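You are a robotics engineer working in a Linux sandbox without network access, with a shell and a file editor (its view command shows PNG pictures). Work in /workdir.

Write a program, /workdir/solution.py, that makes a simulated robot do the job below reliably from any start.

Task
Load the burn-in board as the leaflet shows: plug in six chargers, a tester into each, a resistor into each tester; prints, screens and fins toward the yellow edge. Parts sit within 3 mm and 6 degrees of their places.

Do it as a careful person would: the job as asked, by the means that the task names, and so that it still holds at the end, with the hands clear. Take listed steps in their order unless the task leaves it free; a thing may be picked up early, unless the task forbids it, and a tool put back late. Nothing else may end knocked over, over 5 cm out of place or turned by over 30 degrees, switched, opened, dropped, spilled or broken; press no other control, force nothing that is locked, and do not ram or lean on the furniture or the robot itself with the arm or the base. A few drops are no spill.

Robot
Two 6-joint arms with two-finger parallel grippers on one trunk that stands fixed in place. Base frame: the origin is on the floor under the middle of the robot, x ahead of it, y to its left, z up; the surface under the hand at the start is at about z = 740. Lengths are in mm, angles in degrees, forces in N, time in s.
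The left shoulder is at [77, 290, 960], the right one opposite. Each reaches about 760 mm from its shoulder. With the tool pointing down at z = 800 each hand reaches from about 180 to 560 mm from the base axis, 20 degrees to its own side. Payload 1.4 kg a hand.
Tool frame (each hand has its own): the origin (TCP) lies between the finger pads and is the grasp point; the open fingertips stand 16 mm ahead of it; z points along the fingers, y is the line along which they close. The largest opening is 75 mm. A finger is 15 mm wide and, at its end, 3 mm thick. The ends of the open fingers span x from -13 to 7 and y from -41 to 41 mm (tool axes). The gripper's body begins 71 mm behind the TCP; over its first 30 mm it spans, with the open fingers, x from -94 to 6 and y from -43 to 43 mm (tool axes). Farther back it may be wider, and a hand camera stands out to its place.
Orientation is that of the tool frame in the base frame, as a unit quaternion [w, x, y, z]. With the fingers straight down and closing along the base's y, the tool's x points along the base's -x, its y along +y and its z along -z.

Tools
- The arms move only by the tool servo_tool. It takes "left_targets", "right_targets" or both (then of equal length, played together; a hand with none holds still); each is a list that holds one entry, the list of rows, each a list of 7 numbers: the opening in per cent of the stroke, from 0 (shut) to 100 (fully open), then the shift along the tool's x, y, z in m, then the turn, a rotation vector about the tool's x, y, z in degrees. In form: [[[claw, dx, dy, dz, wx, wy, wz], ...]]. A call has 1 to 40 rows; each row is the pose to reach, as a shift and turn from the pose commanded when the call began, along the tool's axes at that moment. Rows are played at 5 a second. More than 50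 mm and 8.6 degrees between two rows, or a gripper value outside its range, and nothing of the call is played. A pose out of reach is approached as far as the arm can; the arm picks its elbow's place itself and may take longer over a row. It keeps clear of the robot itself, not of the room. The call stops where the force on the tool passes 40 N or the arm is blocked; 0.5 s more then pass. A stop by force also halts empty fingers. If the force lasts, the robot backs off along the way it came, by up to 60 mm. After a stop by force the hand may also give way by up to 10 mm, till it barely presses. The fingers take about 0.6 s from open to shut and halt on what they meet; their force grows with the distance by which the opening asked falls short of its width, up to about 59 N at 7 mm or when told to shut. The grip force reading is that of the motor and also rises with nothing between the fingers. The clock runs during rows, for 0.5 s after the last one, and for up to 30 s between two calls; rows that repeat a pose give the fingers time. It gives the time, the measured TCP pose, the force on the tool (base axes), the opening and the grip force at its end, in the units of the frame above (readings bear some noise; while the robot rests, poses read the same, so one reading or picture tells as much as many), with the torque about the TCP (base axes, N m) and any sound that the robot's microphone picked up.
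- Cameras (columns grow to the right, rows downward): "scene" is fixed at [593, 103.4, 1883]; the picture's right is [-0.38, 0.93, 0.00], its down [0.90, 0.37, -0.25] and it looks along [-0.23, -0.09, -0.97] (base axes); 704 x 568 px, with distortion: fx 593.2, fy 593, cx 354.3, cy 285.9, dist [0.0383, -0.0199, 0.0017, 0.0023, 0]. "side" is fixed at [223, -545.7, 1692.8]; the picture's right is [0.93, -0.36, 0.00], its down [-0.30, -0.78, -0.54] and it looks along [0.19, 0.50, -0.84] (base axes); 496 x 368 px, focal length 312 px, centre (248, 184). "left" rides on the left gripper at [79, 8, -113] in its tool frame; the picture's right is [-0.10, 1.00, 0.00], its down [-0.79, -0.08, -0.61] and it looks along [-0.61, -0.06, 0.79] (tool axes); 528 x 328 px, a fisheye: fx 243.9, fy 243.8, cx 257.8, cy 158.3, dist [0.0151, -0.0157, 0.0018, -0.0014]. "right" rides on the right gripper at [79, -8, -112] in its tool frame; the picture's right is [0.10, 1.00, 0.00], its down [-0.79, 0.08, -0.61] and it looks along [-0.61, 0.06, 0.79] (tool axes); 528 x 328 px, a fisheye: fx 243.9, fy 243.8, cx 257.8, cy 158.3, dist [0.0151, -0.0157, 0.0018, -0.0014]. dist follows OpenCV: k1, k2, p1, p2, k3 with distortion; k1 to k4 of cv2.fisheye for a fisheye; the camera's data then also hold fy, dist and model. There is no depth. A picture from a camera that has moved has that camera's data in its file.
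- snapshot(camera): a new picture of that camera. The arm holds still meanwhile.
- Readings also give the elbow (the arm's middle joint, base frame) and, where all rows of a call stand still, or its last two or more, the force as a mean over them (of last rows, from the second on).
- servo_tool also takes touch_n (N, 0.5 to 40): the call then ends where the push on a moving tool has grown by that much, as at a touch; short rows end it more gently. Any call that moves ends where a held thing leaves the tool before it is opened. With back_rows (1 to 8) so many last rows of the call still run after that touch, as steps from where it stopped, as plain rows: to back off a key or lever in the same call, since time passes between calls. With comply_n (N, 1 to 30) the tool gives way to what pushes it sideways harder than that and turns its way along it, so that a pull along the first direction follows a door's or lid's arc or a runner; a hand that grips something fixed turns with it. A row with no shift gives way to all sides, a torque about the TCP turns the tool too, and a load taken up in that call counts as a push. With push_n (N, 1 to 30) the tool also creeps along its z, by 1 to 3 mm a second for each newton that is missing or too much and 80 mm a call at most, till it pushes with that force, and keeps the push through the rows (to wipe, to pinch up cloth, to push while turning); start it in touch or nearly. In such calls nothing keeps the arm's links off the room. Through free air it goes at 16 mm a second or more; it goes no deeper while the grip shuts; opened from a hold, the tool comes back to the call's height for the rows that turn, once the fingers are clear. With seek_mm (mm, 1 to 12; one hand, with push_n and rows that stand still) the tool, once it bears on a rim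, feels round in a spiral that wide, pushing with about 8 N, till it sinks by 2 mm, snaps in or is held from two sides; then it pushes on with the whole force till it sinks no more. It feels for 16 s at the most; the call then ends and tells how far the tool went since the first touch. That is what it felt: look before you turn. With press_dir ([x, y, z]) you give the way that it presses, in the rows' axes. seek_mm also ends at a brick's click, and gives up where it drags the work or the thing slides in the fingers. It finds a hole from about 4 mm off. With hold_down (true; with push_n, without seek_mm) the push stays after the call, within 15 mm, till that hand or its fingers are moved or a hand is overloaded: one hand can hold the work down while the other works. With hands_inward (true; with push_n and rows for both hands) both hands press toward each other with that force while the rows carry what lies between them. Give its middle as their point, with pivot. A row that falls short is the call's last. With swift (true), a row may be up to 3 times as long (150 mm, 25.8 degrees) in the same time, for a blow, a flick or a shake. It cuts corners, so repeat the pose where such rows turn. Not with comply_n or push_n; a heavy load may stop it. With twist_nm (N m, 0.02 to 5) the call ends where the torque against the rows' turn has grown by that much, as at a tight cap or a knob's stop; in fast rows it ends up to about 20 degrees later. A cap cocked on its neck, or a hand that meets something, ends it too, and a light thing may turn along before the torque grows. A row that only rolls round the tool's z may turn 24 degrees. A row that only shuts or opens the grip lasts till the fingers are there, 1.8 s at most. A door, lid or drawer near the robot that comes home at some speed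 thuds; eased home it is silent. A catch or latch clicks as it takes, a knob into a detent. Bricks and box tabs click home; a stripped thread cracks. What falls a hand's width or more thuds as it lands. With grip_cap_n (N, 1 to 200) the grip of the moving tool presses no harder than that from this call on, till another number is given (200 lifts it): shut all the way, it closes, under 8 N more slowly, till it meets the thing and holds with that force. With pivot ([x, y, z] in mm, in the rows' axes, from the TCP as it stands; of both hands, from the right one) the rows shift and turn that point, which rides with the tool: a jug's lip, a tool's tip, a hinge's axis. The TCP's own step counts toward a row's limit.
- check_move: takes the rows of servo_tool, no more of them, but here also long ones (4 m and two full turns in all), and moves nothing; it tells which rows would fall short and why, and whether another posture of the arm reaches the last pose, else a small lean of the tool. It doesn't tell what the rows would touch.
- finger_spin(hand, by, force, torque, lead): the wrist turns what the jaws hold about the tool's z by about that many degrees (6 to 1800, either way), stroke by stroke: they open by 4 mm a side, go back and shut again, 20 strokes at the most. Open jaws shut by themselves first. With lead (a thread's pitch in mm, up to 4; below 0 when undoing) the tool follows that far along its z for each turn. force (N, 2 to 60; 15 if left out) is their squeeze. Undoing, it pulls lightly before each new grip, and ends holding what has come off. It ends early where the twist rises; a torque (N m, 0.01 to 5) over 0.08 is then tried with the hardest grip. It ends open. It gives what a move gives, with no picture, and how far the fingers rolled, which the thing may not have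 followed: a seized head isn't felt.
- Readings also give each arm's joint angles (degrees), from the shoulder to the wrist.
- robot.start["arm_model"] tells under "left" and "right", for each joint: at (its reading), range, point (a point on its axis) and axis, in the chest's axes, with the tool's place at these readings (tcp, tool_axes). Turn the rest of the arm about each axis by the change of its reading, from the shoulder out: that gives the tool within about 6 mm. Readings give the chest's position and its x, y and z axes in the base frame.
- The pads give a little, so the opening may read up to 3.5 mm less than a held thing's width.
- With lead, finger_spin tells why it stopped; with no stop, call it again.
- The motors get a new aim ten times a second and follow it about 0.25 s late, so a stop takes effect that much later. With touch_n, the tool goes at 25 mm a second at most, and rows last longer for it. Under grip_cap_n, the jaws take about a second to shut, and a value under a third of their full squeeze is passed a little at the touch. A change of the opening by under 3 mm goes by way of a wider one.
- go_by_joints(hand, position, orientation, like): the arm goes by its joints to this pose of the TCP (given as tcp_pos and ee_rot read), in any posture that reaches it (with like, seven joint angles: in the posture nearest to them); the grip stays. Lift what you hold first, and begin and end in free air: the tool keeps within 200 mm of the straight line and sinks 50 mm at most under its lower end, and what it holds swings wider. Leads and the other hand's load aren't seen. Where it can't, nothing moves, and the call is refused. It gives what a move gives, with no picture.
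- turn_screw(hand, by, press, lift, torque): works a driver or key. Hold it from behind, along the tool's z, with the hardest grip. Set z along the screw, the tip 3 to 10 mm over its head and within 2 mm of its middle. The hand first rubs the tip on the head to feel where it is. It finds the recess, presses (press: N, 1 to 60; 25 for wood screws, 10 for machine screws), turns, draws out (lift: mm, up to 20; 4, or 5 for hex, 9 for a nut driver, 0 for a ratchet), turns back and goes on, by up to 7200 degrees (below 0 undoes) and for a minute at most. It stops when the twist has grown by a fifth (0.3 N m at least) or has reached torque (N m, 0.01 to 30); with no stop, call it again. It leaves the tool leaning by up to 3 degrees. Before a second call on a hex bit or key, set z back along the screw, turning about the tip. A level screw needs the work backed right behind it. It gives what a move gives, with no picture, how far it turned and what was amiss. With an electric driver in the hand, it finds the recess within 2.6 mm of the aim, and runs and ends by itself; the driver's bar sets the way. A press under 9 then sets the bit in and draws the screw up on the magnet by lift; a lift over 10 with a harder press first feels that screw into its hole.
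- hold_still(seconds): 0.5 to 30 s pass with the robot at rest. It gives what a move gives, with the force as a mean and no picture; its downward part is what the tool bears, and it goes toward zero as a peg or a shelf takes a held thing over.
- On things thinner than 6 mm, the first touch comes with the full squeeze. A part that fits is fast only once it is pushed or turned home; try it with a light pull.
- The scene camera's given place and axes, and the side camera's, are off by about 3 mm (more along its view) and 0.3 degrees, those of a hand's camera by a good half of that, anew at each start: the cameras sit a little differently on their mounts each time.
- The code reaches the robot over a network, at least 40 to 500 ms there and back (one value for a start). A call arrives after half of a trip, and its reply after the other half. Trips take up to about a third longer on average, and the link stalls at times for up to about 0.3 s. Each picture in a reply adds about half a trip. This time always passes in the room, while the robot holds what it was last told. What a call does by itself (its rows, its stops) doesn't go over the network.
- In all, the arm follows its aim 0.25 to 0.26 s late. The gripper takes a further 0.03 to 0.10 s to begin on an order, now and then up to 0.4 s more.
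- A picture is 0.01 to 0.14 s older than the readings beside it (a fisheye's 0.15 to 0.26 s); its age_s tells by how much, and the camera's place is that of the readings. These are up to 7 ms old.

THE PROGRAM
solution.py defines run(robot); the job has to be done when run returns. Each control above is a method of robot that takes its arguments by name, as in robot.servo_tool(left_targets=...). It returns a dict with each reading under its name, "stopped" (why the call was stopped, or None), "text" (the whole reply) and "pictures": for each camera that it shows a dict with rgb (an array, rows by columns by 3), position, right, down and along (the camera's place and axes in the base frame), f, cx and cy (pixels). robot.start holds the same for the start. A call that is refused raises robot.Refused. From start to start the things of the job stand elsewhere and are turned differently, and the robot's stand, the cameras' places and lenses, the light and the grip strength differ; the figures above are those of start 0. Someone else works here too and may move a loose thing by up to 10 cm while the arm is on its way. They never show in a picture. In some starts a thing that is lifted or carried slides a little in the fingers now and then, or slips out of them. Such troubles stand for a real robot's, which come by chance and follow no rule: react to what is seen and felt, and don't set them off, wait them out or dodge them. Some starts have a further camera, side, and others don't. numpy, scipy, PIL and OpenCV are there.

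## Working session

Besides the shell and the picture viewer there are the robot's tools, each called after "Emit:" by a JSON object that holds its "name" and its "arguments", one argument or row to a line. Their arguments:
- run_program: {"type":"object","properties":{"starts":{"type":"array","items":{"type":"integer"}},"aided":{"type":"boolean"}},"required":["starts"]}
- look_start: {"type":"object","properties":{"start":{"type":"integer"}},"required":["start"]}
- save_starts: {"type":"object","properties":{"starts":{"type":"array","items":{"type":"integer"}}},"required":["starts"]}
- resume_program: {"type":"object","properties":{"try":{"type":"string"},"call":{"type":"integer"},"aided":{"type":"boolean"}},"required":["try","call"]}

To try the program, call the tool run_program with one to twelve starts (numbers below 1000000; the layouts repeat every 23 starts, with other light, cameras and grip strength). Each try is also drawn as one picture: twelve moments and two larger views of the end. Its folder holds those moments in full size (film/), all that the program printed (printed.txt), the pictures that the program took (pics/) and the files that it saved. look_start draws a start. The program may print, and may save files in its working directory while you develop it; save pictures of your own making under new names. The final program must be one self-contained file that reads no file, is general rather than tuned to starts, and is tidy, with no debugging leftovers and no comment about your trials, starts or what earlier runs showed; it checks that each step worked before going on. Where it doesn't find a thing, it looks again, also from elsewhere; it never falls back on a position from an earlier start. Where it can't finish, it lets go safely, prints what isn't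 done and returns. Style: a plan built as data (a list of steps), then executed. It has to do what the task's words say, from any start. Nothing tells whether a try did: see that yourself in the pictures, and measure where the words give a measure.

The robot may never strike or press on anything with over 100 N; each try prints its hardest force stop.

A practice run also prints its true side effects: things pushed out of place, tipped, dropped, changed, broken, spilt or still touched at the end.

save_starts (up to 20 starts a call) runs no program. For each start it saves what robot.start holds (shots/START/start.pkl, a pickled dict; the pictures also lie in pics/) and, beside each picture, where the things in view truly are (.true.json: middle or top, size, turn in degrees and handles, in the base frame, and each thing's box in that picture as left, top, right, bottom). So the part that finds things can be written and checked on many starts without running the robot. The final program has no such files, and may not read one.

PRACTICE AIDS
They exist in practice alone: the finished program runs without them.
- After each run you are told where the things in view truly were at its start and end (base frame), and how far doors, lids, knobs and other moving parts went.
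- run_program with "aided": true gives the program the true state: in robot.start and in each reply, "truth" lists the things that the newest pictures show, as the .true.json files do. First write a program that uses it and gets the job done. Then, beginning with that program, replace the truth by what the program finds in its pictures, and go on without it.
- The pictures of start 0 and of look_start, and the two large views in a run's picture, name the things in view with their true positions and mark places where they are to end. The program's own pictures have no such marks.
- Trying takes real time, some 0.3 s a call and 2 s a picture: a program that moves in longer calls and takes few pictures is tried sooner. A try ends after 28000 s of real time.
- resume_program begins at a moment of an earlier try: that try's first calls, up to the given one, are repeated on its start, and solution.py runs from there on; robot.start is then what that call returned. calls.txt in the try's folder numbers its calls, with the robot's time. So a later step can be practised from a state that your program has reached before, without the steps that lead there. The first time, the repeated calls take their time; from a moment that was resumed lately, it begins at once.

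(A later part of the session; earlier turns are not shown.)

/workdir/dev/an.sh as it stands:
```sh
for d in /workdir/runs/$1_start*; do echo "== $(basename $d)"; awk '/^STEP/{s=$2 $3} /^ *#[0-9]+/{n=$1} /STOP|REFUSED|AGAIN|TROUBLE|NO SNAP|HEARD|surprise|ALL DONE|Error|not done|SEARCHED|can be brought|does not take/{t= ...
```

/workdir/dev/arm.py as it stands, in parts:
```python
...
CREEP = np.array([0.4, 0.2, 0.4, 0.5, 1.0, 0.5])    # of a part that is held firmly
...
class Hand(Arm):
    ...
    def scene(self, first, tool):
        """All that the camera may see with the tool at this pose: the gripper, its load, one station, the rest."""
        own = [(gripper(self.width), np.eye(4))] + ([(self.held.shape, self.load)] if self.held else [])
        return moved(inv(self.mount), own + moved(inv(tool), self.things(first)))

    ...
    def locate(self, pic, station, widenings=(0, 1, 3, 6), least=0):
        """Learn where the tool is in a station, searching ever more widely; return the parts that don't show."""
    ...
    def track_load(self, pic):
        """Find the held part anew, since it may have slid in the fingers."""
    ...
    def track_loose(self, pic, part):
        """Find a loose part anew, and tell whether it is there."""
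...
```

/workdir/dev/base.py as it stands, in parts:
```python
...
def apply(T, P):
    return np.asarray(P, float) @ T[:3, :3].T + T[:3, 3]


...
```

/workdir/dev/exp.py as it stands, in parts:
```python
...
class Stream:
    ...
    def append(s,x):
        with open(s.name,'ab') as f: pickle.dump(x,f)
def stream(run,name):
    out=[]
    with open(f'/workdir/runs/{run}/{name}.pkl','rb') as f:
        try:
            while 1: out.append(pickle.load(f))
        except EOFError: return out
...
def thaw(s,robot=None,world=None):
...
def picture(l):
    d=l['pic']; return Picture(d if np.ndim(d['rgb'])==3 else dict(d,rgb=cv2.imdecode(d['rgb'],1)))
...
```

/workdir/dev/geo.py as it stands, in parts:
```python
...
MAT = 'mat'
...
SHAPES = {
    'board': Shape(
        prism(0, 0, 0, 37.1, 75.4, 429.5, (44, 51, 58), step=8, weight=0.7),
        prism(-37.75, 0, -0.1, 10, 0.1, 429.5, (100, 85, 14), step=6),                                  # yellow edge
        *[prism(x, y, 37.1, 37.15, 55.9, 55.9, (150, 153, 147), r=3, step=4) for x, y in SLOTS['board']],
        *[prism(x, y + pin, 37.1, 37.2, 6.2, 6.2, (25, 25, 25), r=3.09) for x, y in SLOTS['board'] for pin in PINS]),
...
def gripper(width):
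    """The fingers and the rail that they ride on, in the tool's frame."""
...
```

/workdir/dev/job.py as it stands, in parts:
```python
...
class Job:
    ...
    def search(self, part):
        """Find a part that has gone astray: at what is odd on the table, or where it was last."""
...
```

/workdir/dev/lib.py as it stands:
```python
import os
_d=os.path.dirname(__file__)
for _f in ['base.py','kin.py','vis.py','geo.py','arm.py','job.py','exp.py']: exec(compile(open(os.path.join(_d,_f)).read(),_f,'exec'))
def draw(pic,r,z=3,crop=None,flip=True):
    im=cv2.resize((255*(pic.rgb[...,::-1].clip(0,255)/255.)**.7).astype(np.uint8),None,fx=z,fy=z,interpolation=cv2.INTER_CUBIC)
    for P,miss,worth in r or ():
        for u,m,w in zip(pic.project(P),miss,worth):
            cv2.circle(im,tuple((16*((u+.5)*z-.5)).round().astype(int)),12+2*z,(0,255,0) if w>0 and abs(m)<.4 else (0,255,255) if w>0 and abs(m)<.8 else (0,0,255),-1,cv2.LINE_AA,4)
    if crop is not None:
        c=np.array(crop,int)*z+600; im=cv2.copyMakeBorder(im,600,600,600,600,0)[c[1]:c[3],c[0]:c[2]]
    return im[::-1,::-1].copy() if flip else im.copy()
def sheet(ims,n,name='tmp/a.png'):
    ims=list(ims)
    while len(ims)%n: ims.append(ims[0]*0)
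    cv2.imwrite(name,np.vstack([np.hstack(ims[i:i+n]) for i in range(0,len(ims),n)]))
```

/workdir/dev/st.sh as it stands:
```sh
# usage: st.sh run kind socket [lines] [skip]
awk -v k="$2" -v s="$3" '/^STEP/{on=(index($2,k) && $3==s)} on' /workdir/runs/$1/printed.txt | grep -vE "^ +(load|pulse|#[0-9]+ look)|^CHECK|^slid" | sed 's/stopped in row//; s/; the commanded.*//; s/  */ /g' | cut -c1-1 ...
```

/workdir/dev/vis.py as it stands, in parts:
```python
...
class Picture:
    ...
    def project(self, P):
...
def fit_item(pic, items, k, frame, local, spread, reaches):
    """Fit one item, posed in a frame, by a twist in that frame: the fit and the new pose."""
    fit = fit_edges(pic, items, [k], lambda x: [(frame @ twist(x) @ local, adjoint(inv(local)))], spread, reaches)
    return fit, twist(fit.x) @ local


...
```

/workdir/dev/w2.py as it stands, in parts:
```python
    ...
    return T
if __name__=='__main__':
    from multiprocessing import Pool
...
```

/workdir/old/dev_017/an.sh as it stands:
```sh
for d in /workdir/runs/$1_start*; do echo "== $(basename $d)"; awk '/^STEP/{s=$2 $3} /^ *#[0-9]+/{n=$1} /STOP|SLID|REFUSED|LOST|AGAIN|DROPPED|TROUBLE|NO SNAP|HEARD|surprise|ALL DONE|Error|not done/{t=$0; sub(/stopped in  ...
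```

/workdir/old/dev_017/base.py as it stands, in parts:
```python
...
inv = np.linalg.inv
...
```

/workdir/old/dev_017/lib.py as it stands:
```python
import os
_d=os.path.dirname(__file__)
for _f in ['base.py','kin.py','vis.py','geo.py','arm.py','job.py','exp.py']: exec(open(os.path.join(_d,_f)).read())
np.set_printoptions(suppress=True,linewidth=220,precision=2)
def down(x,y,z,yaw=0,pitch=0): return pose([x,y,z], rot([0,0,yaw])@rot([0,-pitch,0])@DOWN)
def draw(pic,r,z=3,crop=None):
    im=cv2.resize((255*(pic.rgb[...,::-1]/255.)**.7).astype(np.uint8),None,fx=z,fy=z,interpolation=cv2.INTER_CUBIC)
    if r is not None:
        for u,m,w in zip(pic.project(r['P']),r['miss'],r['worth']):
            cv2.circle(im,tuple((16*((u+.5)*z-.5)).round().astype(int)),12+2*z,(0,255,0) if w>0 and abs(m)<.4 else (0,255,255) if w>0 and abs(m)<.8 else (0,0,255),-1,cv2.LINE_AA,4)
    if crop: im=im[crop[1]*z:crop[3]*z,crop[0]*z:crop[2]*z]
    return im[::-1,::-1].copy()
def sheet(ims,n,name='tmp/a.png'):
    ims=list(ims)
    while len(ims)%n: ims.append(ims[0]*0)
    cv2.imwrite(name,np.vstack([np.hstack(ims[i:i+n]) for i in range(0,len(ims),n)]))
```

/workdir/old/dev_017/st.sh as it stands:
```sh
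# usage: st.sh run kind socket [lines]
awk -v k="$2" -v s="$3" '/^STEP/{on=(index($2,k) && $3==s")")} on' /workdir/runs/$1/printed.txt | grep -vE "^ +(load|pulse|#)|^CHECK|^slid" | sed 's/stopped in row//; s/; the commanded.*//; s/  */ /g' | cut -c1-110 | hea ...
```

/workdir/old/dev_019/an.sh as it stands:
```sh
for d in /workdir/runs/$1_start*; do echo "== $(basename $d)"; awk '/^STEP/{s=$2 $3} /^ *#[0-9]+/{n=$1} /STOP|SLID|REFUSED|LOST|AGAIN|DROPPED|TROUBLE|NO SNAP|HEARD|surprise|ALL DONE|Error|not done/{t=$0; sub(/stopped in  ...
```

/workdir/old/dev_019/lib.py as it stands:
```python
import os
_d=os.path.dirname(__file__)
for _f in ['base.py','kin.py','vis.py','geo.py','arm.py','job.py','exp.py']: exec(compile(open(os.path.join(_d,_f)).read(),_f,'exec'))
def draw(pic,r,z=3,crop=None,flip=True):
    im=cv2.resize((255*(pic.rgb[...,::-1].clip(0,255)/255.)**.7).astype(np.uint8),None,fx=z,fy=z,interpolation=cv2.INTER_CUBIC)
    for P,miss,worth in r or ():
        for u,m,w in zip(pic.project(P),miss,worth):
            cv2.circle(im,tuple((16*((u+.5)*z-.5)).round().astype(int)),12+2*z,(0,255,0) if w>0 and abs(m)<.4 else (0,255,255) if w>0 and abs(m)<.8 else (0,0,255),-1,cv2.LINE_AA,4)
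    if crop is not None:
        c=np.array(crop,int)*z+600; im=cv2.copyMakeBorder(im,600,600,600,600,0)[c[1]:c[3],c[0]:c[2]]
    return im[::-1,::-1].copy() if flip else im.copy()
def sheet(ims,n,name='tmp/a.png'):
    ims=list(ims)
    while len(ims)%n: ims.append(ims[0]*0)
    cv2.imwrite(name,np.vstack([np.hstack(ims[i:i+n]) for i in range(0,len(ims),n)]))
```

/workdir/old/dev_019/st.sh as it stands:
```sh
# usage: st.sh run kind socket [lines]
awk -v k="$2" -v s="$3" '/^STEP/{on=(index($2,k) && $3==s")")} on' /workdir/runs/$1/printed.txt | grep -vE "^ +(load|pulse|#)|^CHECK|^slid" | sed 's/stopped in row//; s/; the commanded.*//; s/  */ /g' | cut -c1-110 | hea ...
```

Emit:
{"name": "run_program", "arguments": {
  "starts": [8,15],
  "aided": true
}}

```text
start 8: the program ran to its end; ended at 2495 s after 1067 calls; force stops 0; side effects: none; picture: runs/021_start8/film.png
truly, at the start (base frame, mm): new charger middle [594.0, 452.0, 780.0], turned -113.0 degrees; usb tester middle [476.0, 168.0, 771.0], turned -85.0 degrees; load resistor middle [426.0, -321.0, 771.0], turned -86.0 degrees; new charger middle [568.0, 390.0, 780.0], turned -113.0 degrees; usb tester middle [481.0, 118.0, 771.0], turned -85.0 degrees; load resistor middle [430.0, -376.0, 771.0], turned -86.0 degrees; new charger middle [541.0, 327.0, 780.0], turned -113.0 degrees; usb tester middle [485.0, 68.0, 771.0], turned -85.0 degrees; load resistor middle [434.0, -430.0, 771.0], turned -86.0 degrees; new charger middle [651.0, 428.0, 780.0], turned -113.0 degrees; usb tester middle [489.0, 19.0, 771.0], turned -85.0 degrees; load resistor middle [484.0, -317.0, 771.0], turned -86.0 degrees; new charger middle [625.0, 366.0, 780.0], turned -113.0 degrees; usb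 tester middle [493.0, -31.0, 771.0], turned -85.0 degrees; load resistor middle [487.0, -371.0, 771.0], turned -86.0 degrees; new charger middle [598.0, 303.0, 780.0], turned -113.0 degrees
truly, at the end (base frame, mm): new charger middle [590.0, -205.0, 793.0], turned -90.0 degrees; usb tester middle [590.0, 145.0, 846.0], turned -90.0 degrees; load resistor middle [591.0, 74.0, 890.0], turned -90.0 degrees; new charger middle [583.0, -144.0, 789.0], turned -94.0 degrees; usb tester middle [590.0, 75.0, 846.0], turned -90.0 degrees; load resistor middle [591.0, 5.0, 890.0], turned -89.0 degrees; new charger middle [590.0, -65.0, 793.0], turned -90.0 degrees; usb tester middle [590.0, 5.0, 846.0], turned -90.0 degrees; load resistor middle [590.0, 145.0, 890.0], turned -89.0 degrees; new charger middle [590.0, 145.0, 793.0], turned -90.0 degrees; usb tester middle [591.0, -65.0, 846.0], turned -91.0 degrees; load resistor middle [592.0, -65.0, 890.0], turned -89.0 degrees; new charger middle [590.0, 5.0, 793.0], turned -90.0 degrees; usb tester middle [590.0, -205.0, 845.0], turned -90.0 degrees; load resistor middle [590.0, -205.0, 889.0], turned -89.0 degrees; new charger middle [590.0, 75.0, 793.0], turned -90.0 degrees

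start 15: the program ran to its end; ended at 1492 s after 936 calls; force stops 1, the hardest at 40 N; side effects: none; picture: runs/021_start15/film.png
truly, at the start (base frame, mm): new charger middle [453.0, 372.0, 780.0], turned -87.0 degrees; usb tester middle [470.0, 148.0, 771.0], turned -83.0 degrees; load resistor middle [443.0, -299.0, 771.0], turned -85.0 degrees; new charger middle [456.0, 304.0, 780.0], turned -87.0 degrees; usb tester middle [476.0, 99.0, 771.0], turned -83.0 degrees; load resistor middle [447.0, -354.0, 771.0], turned -85.0 degrees; new charger middle [460.0, 236.0, 780.0], turned -87.0 degrees; usb tester middle [481.0, 49.0, 771.0], turned -83.0 degrees; load resistor middle [452.0, -409.0, 771.0], turned -85.0 degrees; new charger middle [514.0, 375.0, 780.0], turned -87.0 degrees; usb tester middle [487.0, -1.0, 771.0], turned -83.0 degrees; load resistor middle [501.0, -295.0, 771.0], turned -85.0 degrees; new charger middle [518.0, 307.0, 780.0], turned -87.0 degrees; usb tester middle [493.0, -50.0, 771.0], turned -83.0 degrees; load resistor middle [505.0, -349.0, 771.0], turned -85.0 degrees; new charger middle [521.0, 239.0, 780.0], turned -87.0 degrees
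truly, at the end (base frame, mm): new charger middle [590.0, -205.0, 793.0], turned -90.0 degrees; usb tester middle [590.0, 145.0, 845.0], turned -89.0 degrees; load resistor middle [592.0, 75.0, 890.0], turned -91.0 degrees; new charger middle [590.0, -135.0, 793.0], turned -90.0 degrees; usb tester middle [591.0, 75.0, 846.0], turned -91.0 degrees; load resistor middle [591.0, 5.0, 889.0], turned -89.0 degrees; new charger middle [590.0, -65.0, 793.0], turned -90.0 degrees; usb tester middle [590.0, 5.0, 846.0], turned -90.0 degrees; load resistor middle [590.0, 145.0, 889.0], turned -90.0 degrees; new charger middle [590.0, 5.0, 793.0], turned -90.0 degrees; usb tester middle [590.0, -65.0, 846.0], turned -90.0 degrees; load resistor middle [590.0, -65.0, 890.0], turned -89.0 degrees; new charger middle [590.0, 145.0, 793.0], turned -90.0 degrees; usb tester middle [590.0, -135.0, 845.0], turned -90.0 degrees; load resistor middle [590.0, -205.0, 890.0], turned -89.0 degrees; new charger middle [590.0, 75.0, 793.0], turned -90.0 degrees
```

```bash
cd /workdir; sh dev/an.sh 021 900; sh dev/st.sh 021_start8 charger 4 70
```

```text
== 021_start15

  charger3 #208 STOP 8 (left hand): the arm was blocked | 
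  charger2 #264 STOP 10 (left hand): the arm was blocked | 
  charger0 #341 STOP 7 (left hand): the force on the tool passed its limit at 40 N (th | 
  resistor2 #748 TROUBLE the resistor has slid too far in the fingers right [502. 2. 98 | 
  resistor5 #935 ALL DONE | 

== 021_start8

  charger4 #174 STOP 10 (right hand): the arm was blocked (hand on something outside) | #175 STOP 9 (right hand): the arm was blocked (hand on something outside) | #177 STOP 9 (right hand): the arm was blocked (hand on something outside) | #187 TROUBLE a charger is not where it was right [ 554. -145. 876.] | 
  charger3 #207 TROUBLE a charger is not where it was left [467. -60. 911.] | #252 SEARCHED charger [ 548. -144. 760.] gain 402 share 0.15 H tilt 18 yaw  | #257 SEARCHED charger [ 544. -204. 760.] gain 331 share 0.35 B tilt 22 yaw  | #262 SEARCHED charger [ 590. -131. 760.] gain 770 share 0.29 B tilt 29 yaw  | #268 SEARCHED charger [ 600. -176. 760.] gain 1562 share 0.17 S tilt 25 yaw | #274 SEARCHED charger [ 604. -272. 760.] gain 1023 share 0.43 S tilt 36 yaw | #276 TROUBLE a charger is not where it was right [ 584. -200. 897.] | #285 SEARCHED charger [ 548. -152. 760.] gain 300 share 0.26 S tilt 14 yaw  | #290 SEARCHED charger [ 676. -265. 760.] gain 1903 share 0.31 S tilt 31 yaw | #295 SEARCHED charger [ 544. -212. 760.] gain 405 share 0.29 F tilt 36 yaw  | #301 SEARCHED charger [ 548. -316. 760.] gain 260 share 0.42 S tilt 31 yaw  | #303 TROUBLE a charger is not where it was right [
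  charger2 #371 STOP 11 (left hand): the held thing left the tool | #374 TROUBLE the charger has slipped out left [528. 251. 917.] | #385 SEARCHED charger [396. 272. 760.] gain 1509 share 0.75 B tilt 1 yaw -1 | #508 STOP 9 (left hand): the arm was blocked | 
  tester4 #760 no charger can be brought to socket 5 | 
  resistor4 #1032 no charger can be brought to socket 5 | #1066 no charger can be brought to socket 5 | #1066 not done: the charger of socket 5 | #1066 not done: the tester of socket 5 | #1066 not done: the resistor of socket 5 | #1066 ALL DONE | 

STEP charger 4
route 0.62 left z [ 0.67 0. -0.74] y [0. 1. 0.] chargers 1 -> board 2 
#111 above [ 0.3 -2.4 -1.2 0.4 0.1 -0.2] F [-10.6 -3.1 0.5] w 59.4 
#114 down [-0.7 -0.3 -1.5 -0.2 0.4 -0.2] F [-0.2 -0.5 3.4] w 59.4 
#116 shut [-0.6 0.2 -1.6 -0.4 0.6 -0.3] F [0.9 0.8 0.3] w 45.3 
#126 hover [ 0.3 -0.4 0.7 -0.3 0.2 0.1] F [ 3.3 -2. -0.3] w 45.3 
#128 landed [-0.7 0. -5. -0.1 0.4 0.2] F [ 1.2 -2.4 8.9] w 45.3 
#129 press 8 [-0.7 0.1 -5.7 -0.2 0.6 0.3] F [-10.2 6.6 -1.9] w 45.3 
#131 seated [-0.7 0. 14.5 -0.2 0.5 0.3] F [-4.9 1.9 -1.5] w 45.3 
play [-0.39 0.18 0. -0.5 -2.65 -0.07] 50.5 
route 0.22 right z [ 0.74 0. -0.67] y [0. 1. 0.] board 2 -> board 4 
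#140 above [-2. -1. -0.5 -0.2 0.4 0. ] F [-13. -9. -0.6] w 59.4 
#143 down [ 1.1 1.2 0.5 0. 0.1 -0.5] F [-1. 0.2 3.7] w 59.4 
#146 shut [ 0.7 -0. -0.1 0.4 0.2 -0.1] F [0.9 0.4 0.8] w 45.5 
#158 hover [-0.7 -1.7 5.6 -0.1 0.4 -0.8] F [-0.3 -1.3 -0.3] w 44.9 
#161 hover [ 1.5 0.3 11.4 0.5 -1.2 -0.5] F [ 1.6 -0.1 -0.4] w 44.9 
#170 hover [ 0.5 -0.4 6.5 0. -0.4 -0.3] F [-1.4 -0.7 -1.1] w 44.9 
#172 landed [ -9.6 -5.8 -24.7 -1.6 3.5 -0.4] F [0.6 1.3 6.1] w 44.9 
#173 press 16 [-10.5 -4.2 -28.7 -0.9 3. -0.3] F [-2.8 -0.5 -1.8] w 44.9 
#174 press 25 [-20. -7.2 -42.1 -1. 4.3 -0.3] F [-2.1 -1.6 -2.4] w 44.9 
STOP 10 (right hand): the arm was blocked (hand on something outside)
#175 press 28 [-22.3 -10.1 -42.9 -0.6 4.1 -0.4] F [ 0.1 -0.7 1.1] w 44.9 
STOP 9 (right hand): the arm was blocked (hand on something outside)
#177 press 31 [-27. -10.4 -41.9 0. 3.7 -0.5] F [-1.1 -1.3 1.4] w 44.9 
STOP 9 (right hand): the arm was blocked (hand on something outside)
#179 press 33 [-34.9 -13.4 -43.6 0.3 3.8 -0.5] F [-0.5 1.9 2.8] w 44.9 
#182 seated [-30. -11.2 -22. 1.8 -4.4 -0.7] F [ 0. -0.2 1.1] w 44.9 
a charger is not where it was
#187 TROUBLE a charger is not where it was right [ 554. -145. 876.]
found board [584. -24. 0.] 0.30331025
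```

View /workdir/runs/021_start8/film.png

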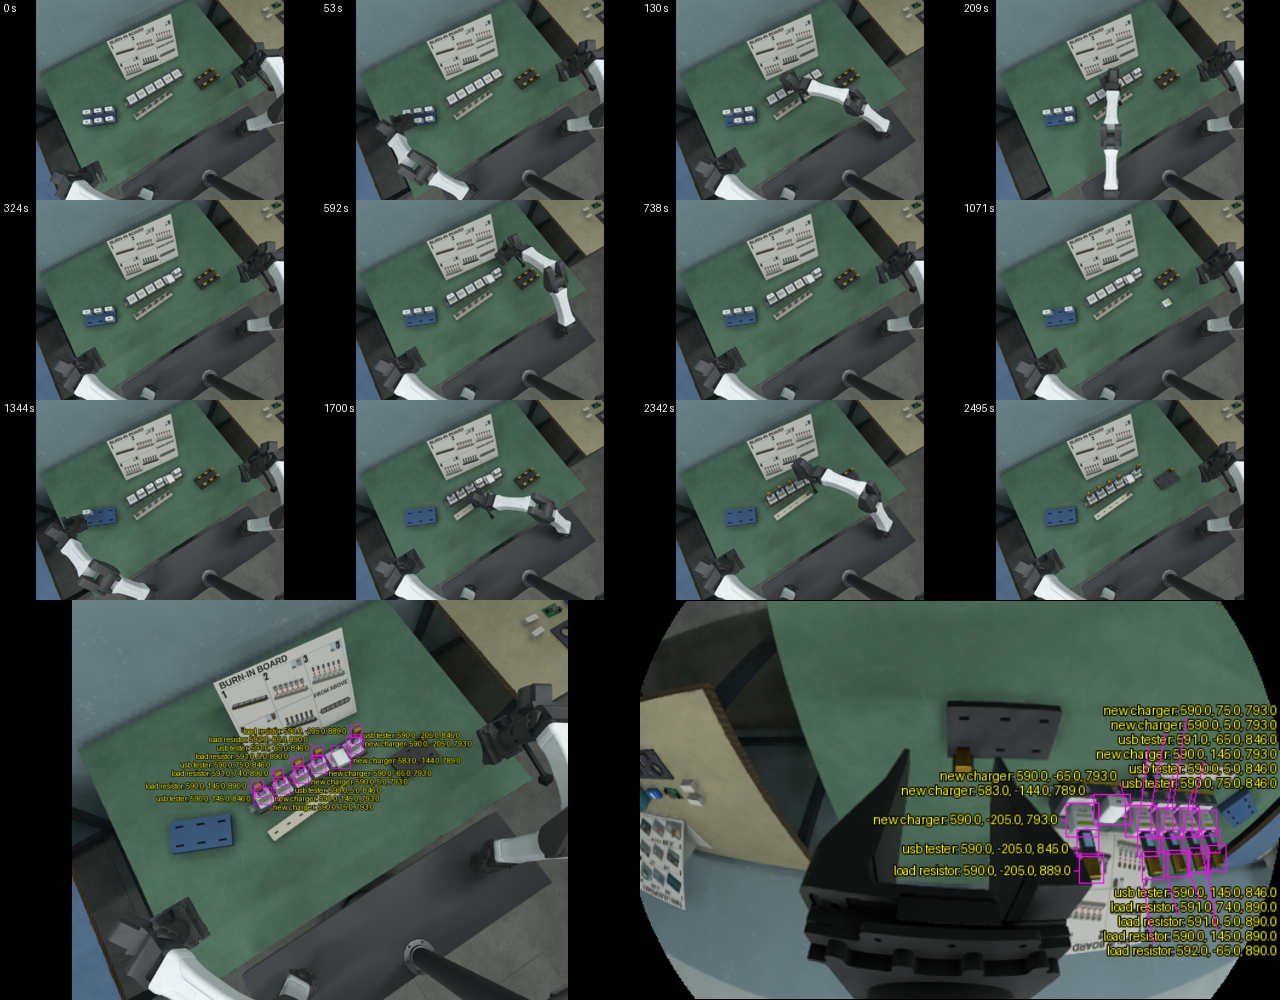

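```bash
cd /workdir; awk '/#146 shut/{on=1} /#173 press/{on=0} on' runs/021_start8/printed.txt | sed 's/  */ /g' | cut -c1-130; cat > dev/v.py <<'E'
from lib import *
import sys
run=sys.argv[1]; ns=[int(a) for a in sys.argv[2:]]
L={l['n']:l for l in stream(run,'looks')}; ims=[]
for n in ns:
    l=L[n]; a=thaw(l['state']); pic=picture(l); R=[]
    try:
        if l['station']==MAT: a.track_loose(pic,a.world.parts[l['part']])
        else: a.locate(pic,l['station'])
        R.append(DEV['edges'])
        if a.held:
            a.track_load(pic); fit_item(pic,a.scene(MAT,a.tool),1,inv(a.mount),a.load,CREEP/10,(1.5,)); R.append(DEV['edges'])
    except Trouble as t: print(n,t)
    im=draw(pic,R,2,[90,20,430,300]); cv2.putText(im,str(n),(3,14),0,.5,(255,255,255)); ims.append(im)
sheet(ims,min(len(ims),2))
E
python3 dev/v.py 021_start8 146 151 153 158
```

```text
#146 shut [ 0.7 -0. -0.1 0.4 0.2 -0.1] F [0.9 0.4 0.8] w 45.5 
 #150 look r board w 0 share 0.90/664 [-0.9 -0.7 -0.1 0.1 -0.1 0.1] [0.9 0.9]
slid? 0.27 0.28 [-0.46 -0.04 -2.54 0.34 -4.59 -1.2 ]
slid? 0.27 0.27 [-17.04 -0.45 1.58 -0.24 22.69 -1.5 ]
slid? 0.27 0.68 [23.66 -1.19 21.34 0.93 24.17 -0.25]
 load 0.68 [-1.4 -0.1 2.5 0.2 0.9 0.5]
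 #152 look r board w 0 share 0.90/202 [ 0.8 -1.3 -2.2 -0. 0.2 0.1] [1. 0.8]
slid? 0.53 0.61 [-2.5 -0.02 7.26 0.07 11.75 -0.36]
slid? 0.61 0.12 [15.39 0.5 -1.83 0.06 -3.65 1.59]
 load 0.61 [-2.5 -0. 7.3 0.1 11.7 -0.4]
 #158 look r board w 0 share 0.76/160 [-1.7 -0.7 -0.8 0.6 -0.4 0. ] [0.7 0.8]
 #158 look r board w 1 share 0.71/170 [-1.7 -0.7 -0.8 0.6 -0.4 0. ] [0.6 0.8]
 #158 look r board w 3 share 0.80/151 [-1.7 -0.7 -0.8 0.6 -0.4 0. ] [0.8 0.8]
slid? 0.6 0.61 [ 0.34 0.1 -0.91 0.1 3.71 0.03]
slid? 0.6 0.25 [13.71 0.52 -1.3 1.04 24.38 1.29]
 load 0.60 [ 0.1 -0.1 -0.1 0.1 0.6 -0.1]
#158 hover [-0.7 -1.7 5.6 -0.1 0.4 -0.8] F [-0.3 -1.3 -0.3] w 44.9 
 #161 look r board w 0 share 0.68/135 [ 0. 0.2 -0.2 0.1 -0.1 -0. ] [0.5 0.8]
 #161 look r board w 1 share 0.21/40 [-23.8 -11.6 11.2 2.3 -0.3 -3.6] [0.2 0.2]
 #161 look r board w 3 share 0.00/0 [-33.6 -5. 3.9 -0.8 1.8 -5.4] [0. 0.]
 #161 look r board w 6 share 0.00/0 [-31.9 -4.3 -0.9 1.1 -0.5 -5.5] [0. 0.]
slid? 0.59 0.55 [ 0.01 -0.18 -0.22 -0.11 3.16 -0.34]
slid? 0.59 0.09 [17.14 -0.36 -1.03 0.26 12.37 -1.16]
 load 0.59 [-0. -0. 0.1 0.1 0.1 -0.1]
#161 hover [ 1.5 0.3 11.4 0.5 -1.2 -0.5] F [ 1.6 -0.1 -0.4] w 44.9 
 #170 look r board w 0 share 0.72/158 [ 0. -0. -0.2 0.2 -0. 0. ] [0.6 0.8]
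slid? 0.64 0.63 [-0.61 -0.19 1.17 -0.15 1.13 -0.39]
slid? 0.64 0.27 [16.74 0.62 -1.45 -0.54 12.2 2.29]
 load 0.64 [-0. -0.1 0. 0.1 0.1 -0.3]
#170 hover [ 0.5 -0.4 6.5 0. -0.4 -0.3] F [-1.4 -0.7 -1.1] w 44.9 
 #172 look r board w 0 share 0.75/89 [ 0.3 -0.2 1.4 0.3 1.2 -0.1] [0.7 0.8]
 load 0.76 [ 0. -0. 0. 0.1 0.1 -0. ]
#172 landed [ -9.6 -5.8 -24.7 -1.6 3.5 -0.4] F [0.6 1.3 6.1] w 44.9 Traceback (most recent call last):
  File "/workdir/dev/v.py", line 6, in <module>
    l=L[n]; a=thaw(l['state']); pic=picture(l); R=[]
      ~^^^
KeyError: 151
```

```bash
cd /workdir; python3 dev/v.py 021_start8 146 150 152 170
```

```text
(no output)
```

View /workdir/tmp/a.png

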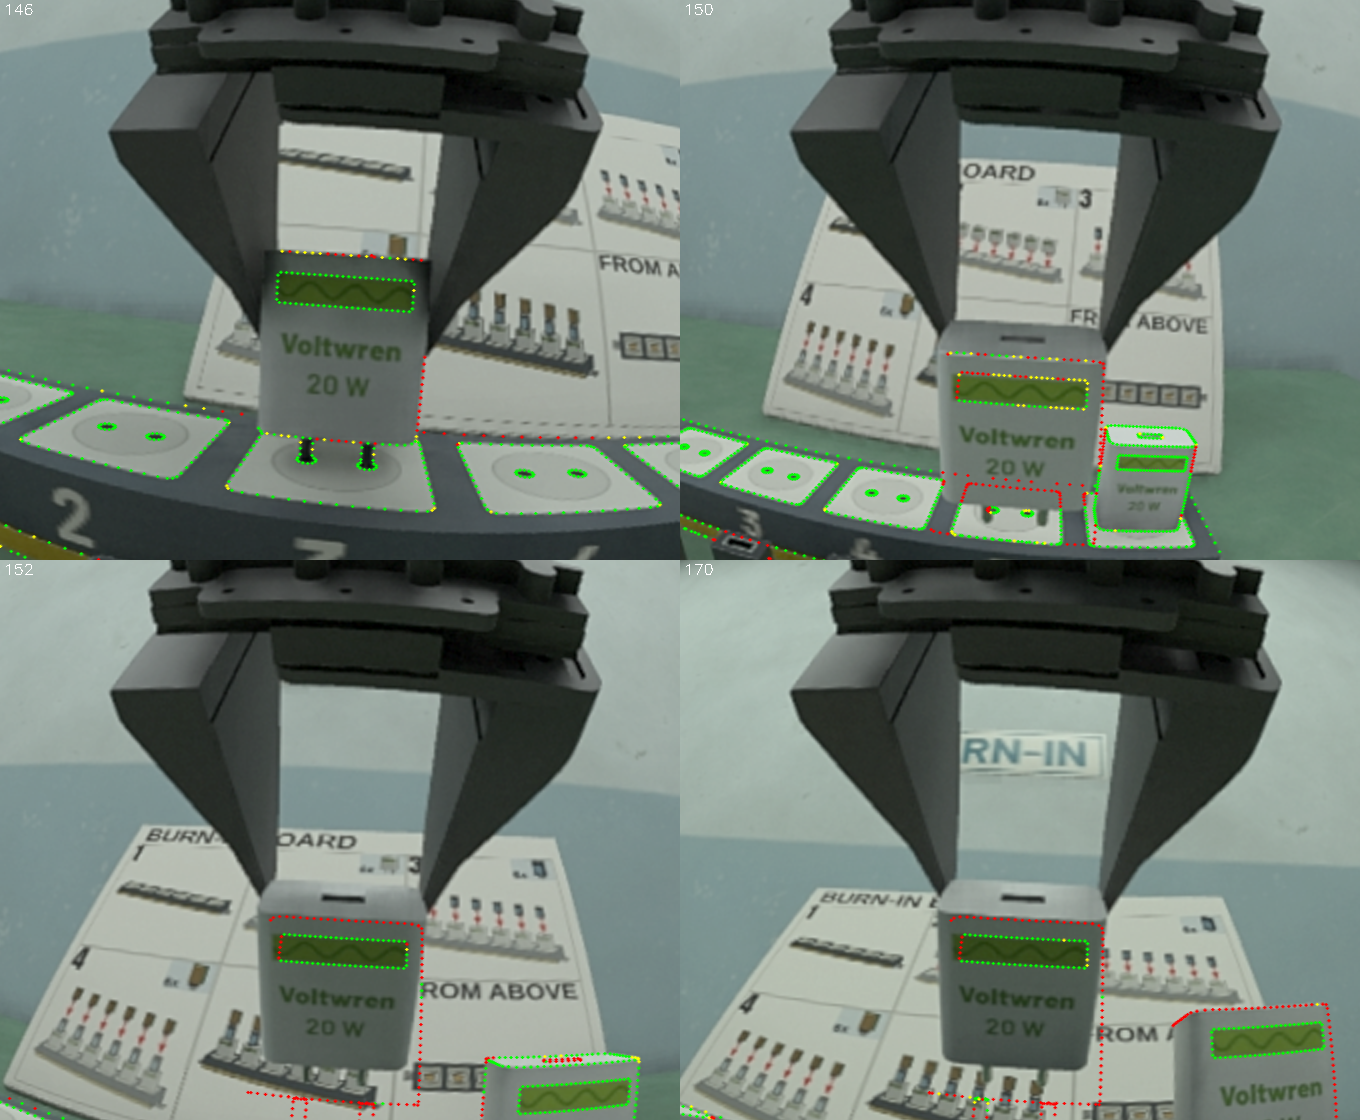

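```bash
cd /workdir; python3 - <<'E'
import glob,re,numpy as np
S={}
for d in sorted(glob.glob('runs/017_*')+glob.glob('runs/021_*')+glob.glob('runs/016_*')):
    k=None; ev=[]
    for l in open(d+'/printed.txt'):
        if l.startswith('STEP'): k=re.search('charger|tester|resistor',l); k=k and k.group()
        m=re.match(r' +load (?:share )?([\d.]+)',l)
        if m: S.setdefault(k,[]).append(float(m.group(1)))
        m=re.match(r' *(?:slid\?|SLID) ([\d.]+) ([\d.]+) \[(.*)\]',l)
        if m and float(m.group(2))>float(m.group(1))+.15:
            v=np.array(m.group(3).split(),float); ev.append('%s %s>%s (%.0f %.0f r%.0f)'%(k[0],m.group(1),m.group(2),v[0],v[2],v[4]))
    if ev: print(d[5:],' | '.join(ev)[:400])
for k,v in S.items(): print(k,len(v),np.percentile(v,[0,1,5,25,50,90]))
E
cat > dev/w6.py <<'E'
from lib import *
import sys
def views(r):
    a=thaw(r['state']); out=[]
    for v in r['views']:
        pic=picture(v); pic.pose=v['pose']; out.append((pic,[(SHAPES[n[0]] if n else gripper(75),T) for n,T in v['items']]))
    return a,out
if __name__=='__main__':
    R=stream(sys.argv[1],'views'); ims=[]
    for r in R:
        if str(r['n']) in sys.argv[2:]:
            a,V=views(r); p=a.world.parts[r['part']]; T=r['T']
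            for pic,items in V:
                f,_=fit_item(pic,[items[0],(p.shape,T),*items[1:]],1,inv(pic.pose)@T,np.eye(4),[1,1,1,1,1,1],(2,1.5))
                u=pic.project(apply(inv(pic.pose),r['spot']+15*Z)).astype(int)
                im=draw(pic,[DEV['edges']],3,np.r_[u-[105,75],u+[105,75]]); cv2.putText(im,'%d %.2f'%(r['n'],f.share),(3,14),0,.5,(255,255,255)); ims.append(im)
    sheet(ims,2)
E
python3 dev/w6.py 021_start8 262 274
```

```text
016_start10 c 0.09>0.29 (3 -1 r-2) | c 0.29>0.74 (5 5 r-1) | t 0.49>0.85 (1 1 r-0)
016_start2 c 0.29>0.85 (1 3 r-1) | c 0.15>0.82 (3 1 r-5) | c 0.17>0.87 (3 2 r-3) | r 0.4>0.68 (3 0 r-8)
016_start3 c 0.17>0.64 (2 1 r-7) | c 0.68>0.89 (1 2 r6) | c 0.37>0.87 (2 2 r-2)
016_start5 c 0.19>0.89 (1 1 r-7) | c 0.12>0.3 (2 -0 r2) | c 0.3>0.85 (2 2 r-5)
016_start7 c 0.14>0.87 (3 5 r-0)
016_start8 c 0.3>0.78 (1 0 r-5) | r 0.31>0.87 (3 4 r-5)
016_start9 c 0.23>0.8 (2 2 r-3) | c 0.18>0.81 (1 3 r-1) | c 0.09>0.84 (-2 -2 r9) | t 0.44>0.78 (1 1 r-0)
017_start13 c 0.25>0.86 (1 1 r-3)
017_start14 c 0.21>0.82 (2 3 r-5) | r 0.32>0.86 (4 2 r-11)
017_start15 c 0.31>0.76 (3 -0 r-6)
017_start17 c 0.22>0.83 (3 1 r-4)
017_start18 c 0.12>0.65 (3 -2 r-5) | c 0.64>0.88 (-2 4 r3) | c 0.34>0.86 (1 0 r-5) | t 0.34>0.92 (8 8 r-4)
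017_start19 c 0.21>0.82 (2 2 r-7)
017_start21 c 0.17>0.78 (-2 -3 r-0)
021_start15 c 0.29>0.82 (0 0 r-1) | r 0.34>0.88 (3 4 r-2)
021_start8 c 0.26>0.74 (3 -2 r-12) | c 0.27>0.68 (24 21 r24) | c 0.02>0.36 (6 -8 r-8) | c 0.14>0.74 (3 1 r-5) | c 0.55>0.92 (2 -1 r2) | c 0.17>0.68 (1 0 r-3) | c 0.65>0.84 (-2 2 r-0)
charger 1269 [0.36  0.68  0.744 0.81  0.84  0.89 ]
tester 877 [0.7  0.75 0.77 0.81 0.84 0.9 ]
resistor 1292 [0.56 0.64 0.68 0.76 0.81 0.89]
```

View /workdir/tmp/a.png

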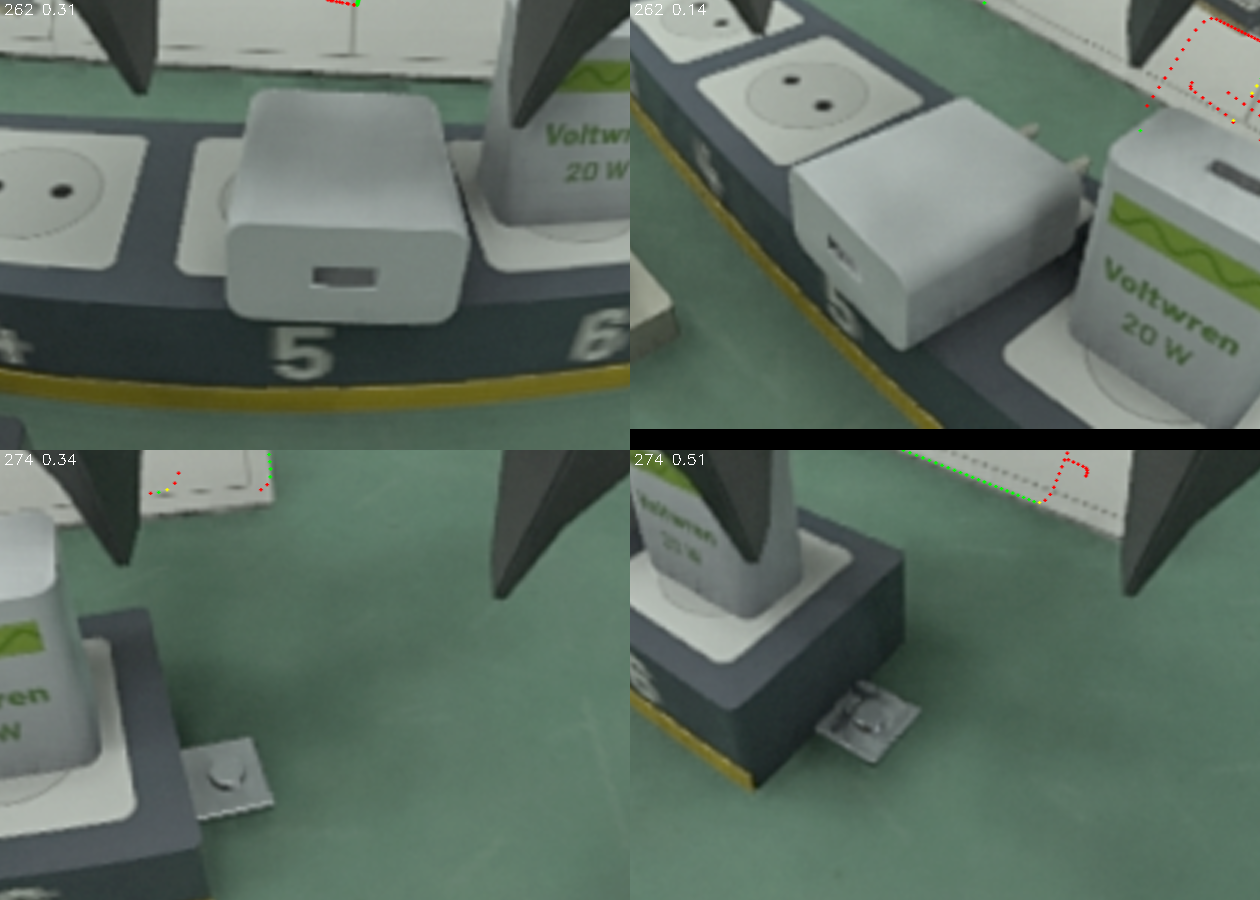

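```bash
cd /workdir; ls -l --time-style=full-iso runs/021_start15/*.ck | awk '{print $7,$9}' | cut -c1-8,19- | sort | sed -n '1p;$p'; ls -l --time-style=full-iso runs/021_start8/*.ck | awk '{print $7,$9}'| cut -c1-8,19- | sort | sed -n '1p;$p'; ls runs/021_start8/pics | grep -E "scene|side" | tr '\n' ' '; ls runs/019_start0/pics | grep -E "scene|side" | tr '\n' ' '; uptime; df -h /workdir | tail -1; cat dev/w1.py | head -30
```

```text
05:29:12 runs/021_start15/s23.ck
05:50:24 runs/021_start15/s891.ck
05:29:10 runs/021_start8/s23.ck
06:13:24 runs/021_start8/s1066.ck
000_scene.json 000_scene.png 000_side.json 000_side.png 005_scene.json 005_scene.png 224_scene.json 224_scene.png 247_scene.json 247_scene.png 285_scene.json 285_scene.png 310_side.json 310_side.png 322_scene.json 322_scene.png 339_side.json 339_side.png 354_scene.json 354_scene.png 428_scene.json 428_scene.png 000_scene.json 000_scene.png 000_side.json 000_side.png 007_scene.json 007_scene.png 053_scene.json 053_scene.png 086_scene.json 086_scene.png 115_scene.json 115_scene.png 144_scene.json 144_scene.png 174_scene.json 174_scene.png 203_scene.json 203_scene.png 230_scene.json 230_scene.png  06:16:14 up  4:34,  0 users,  load average: 0.16, 0.38, 0.45
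/dev/vda        252G  6.9G   75G   9% /
from lib import *
import sys,glob
ims=[]
for k,(run,r) in enumerate((d[5:],r) for d in sorted(glob.glob('runs/019_start*')) for r in stream(d[5:],'views')):
    c=r['new'][0]['centre'] if r['new'] else r['spot']
    v=r['views'][0]; a=thaw(v['state']); pic=picture(v); u=pic.project(apply(inv(a.tool@a.mount),c)).astype(int)
    im=cv2.resize(draw(pic,None,2,np.r_[u-55,u+55]),(165,165),interpolation=cv2.INTER_AREA); cv2.putText(im,str(k),(3,14),0,.5,(255,255,255)); ims.append(im)
sheet(ims,9)
```

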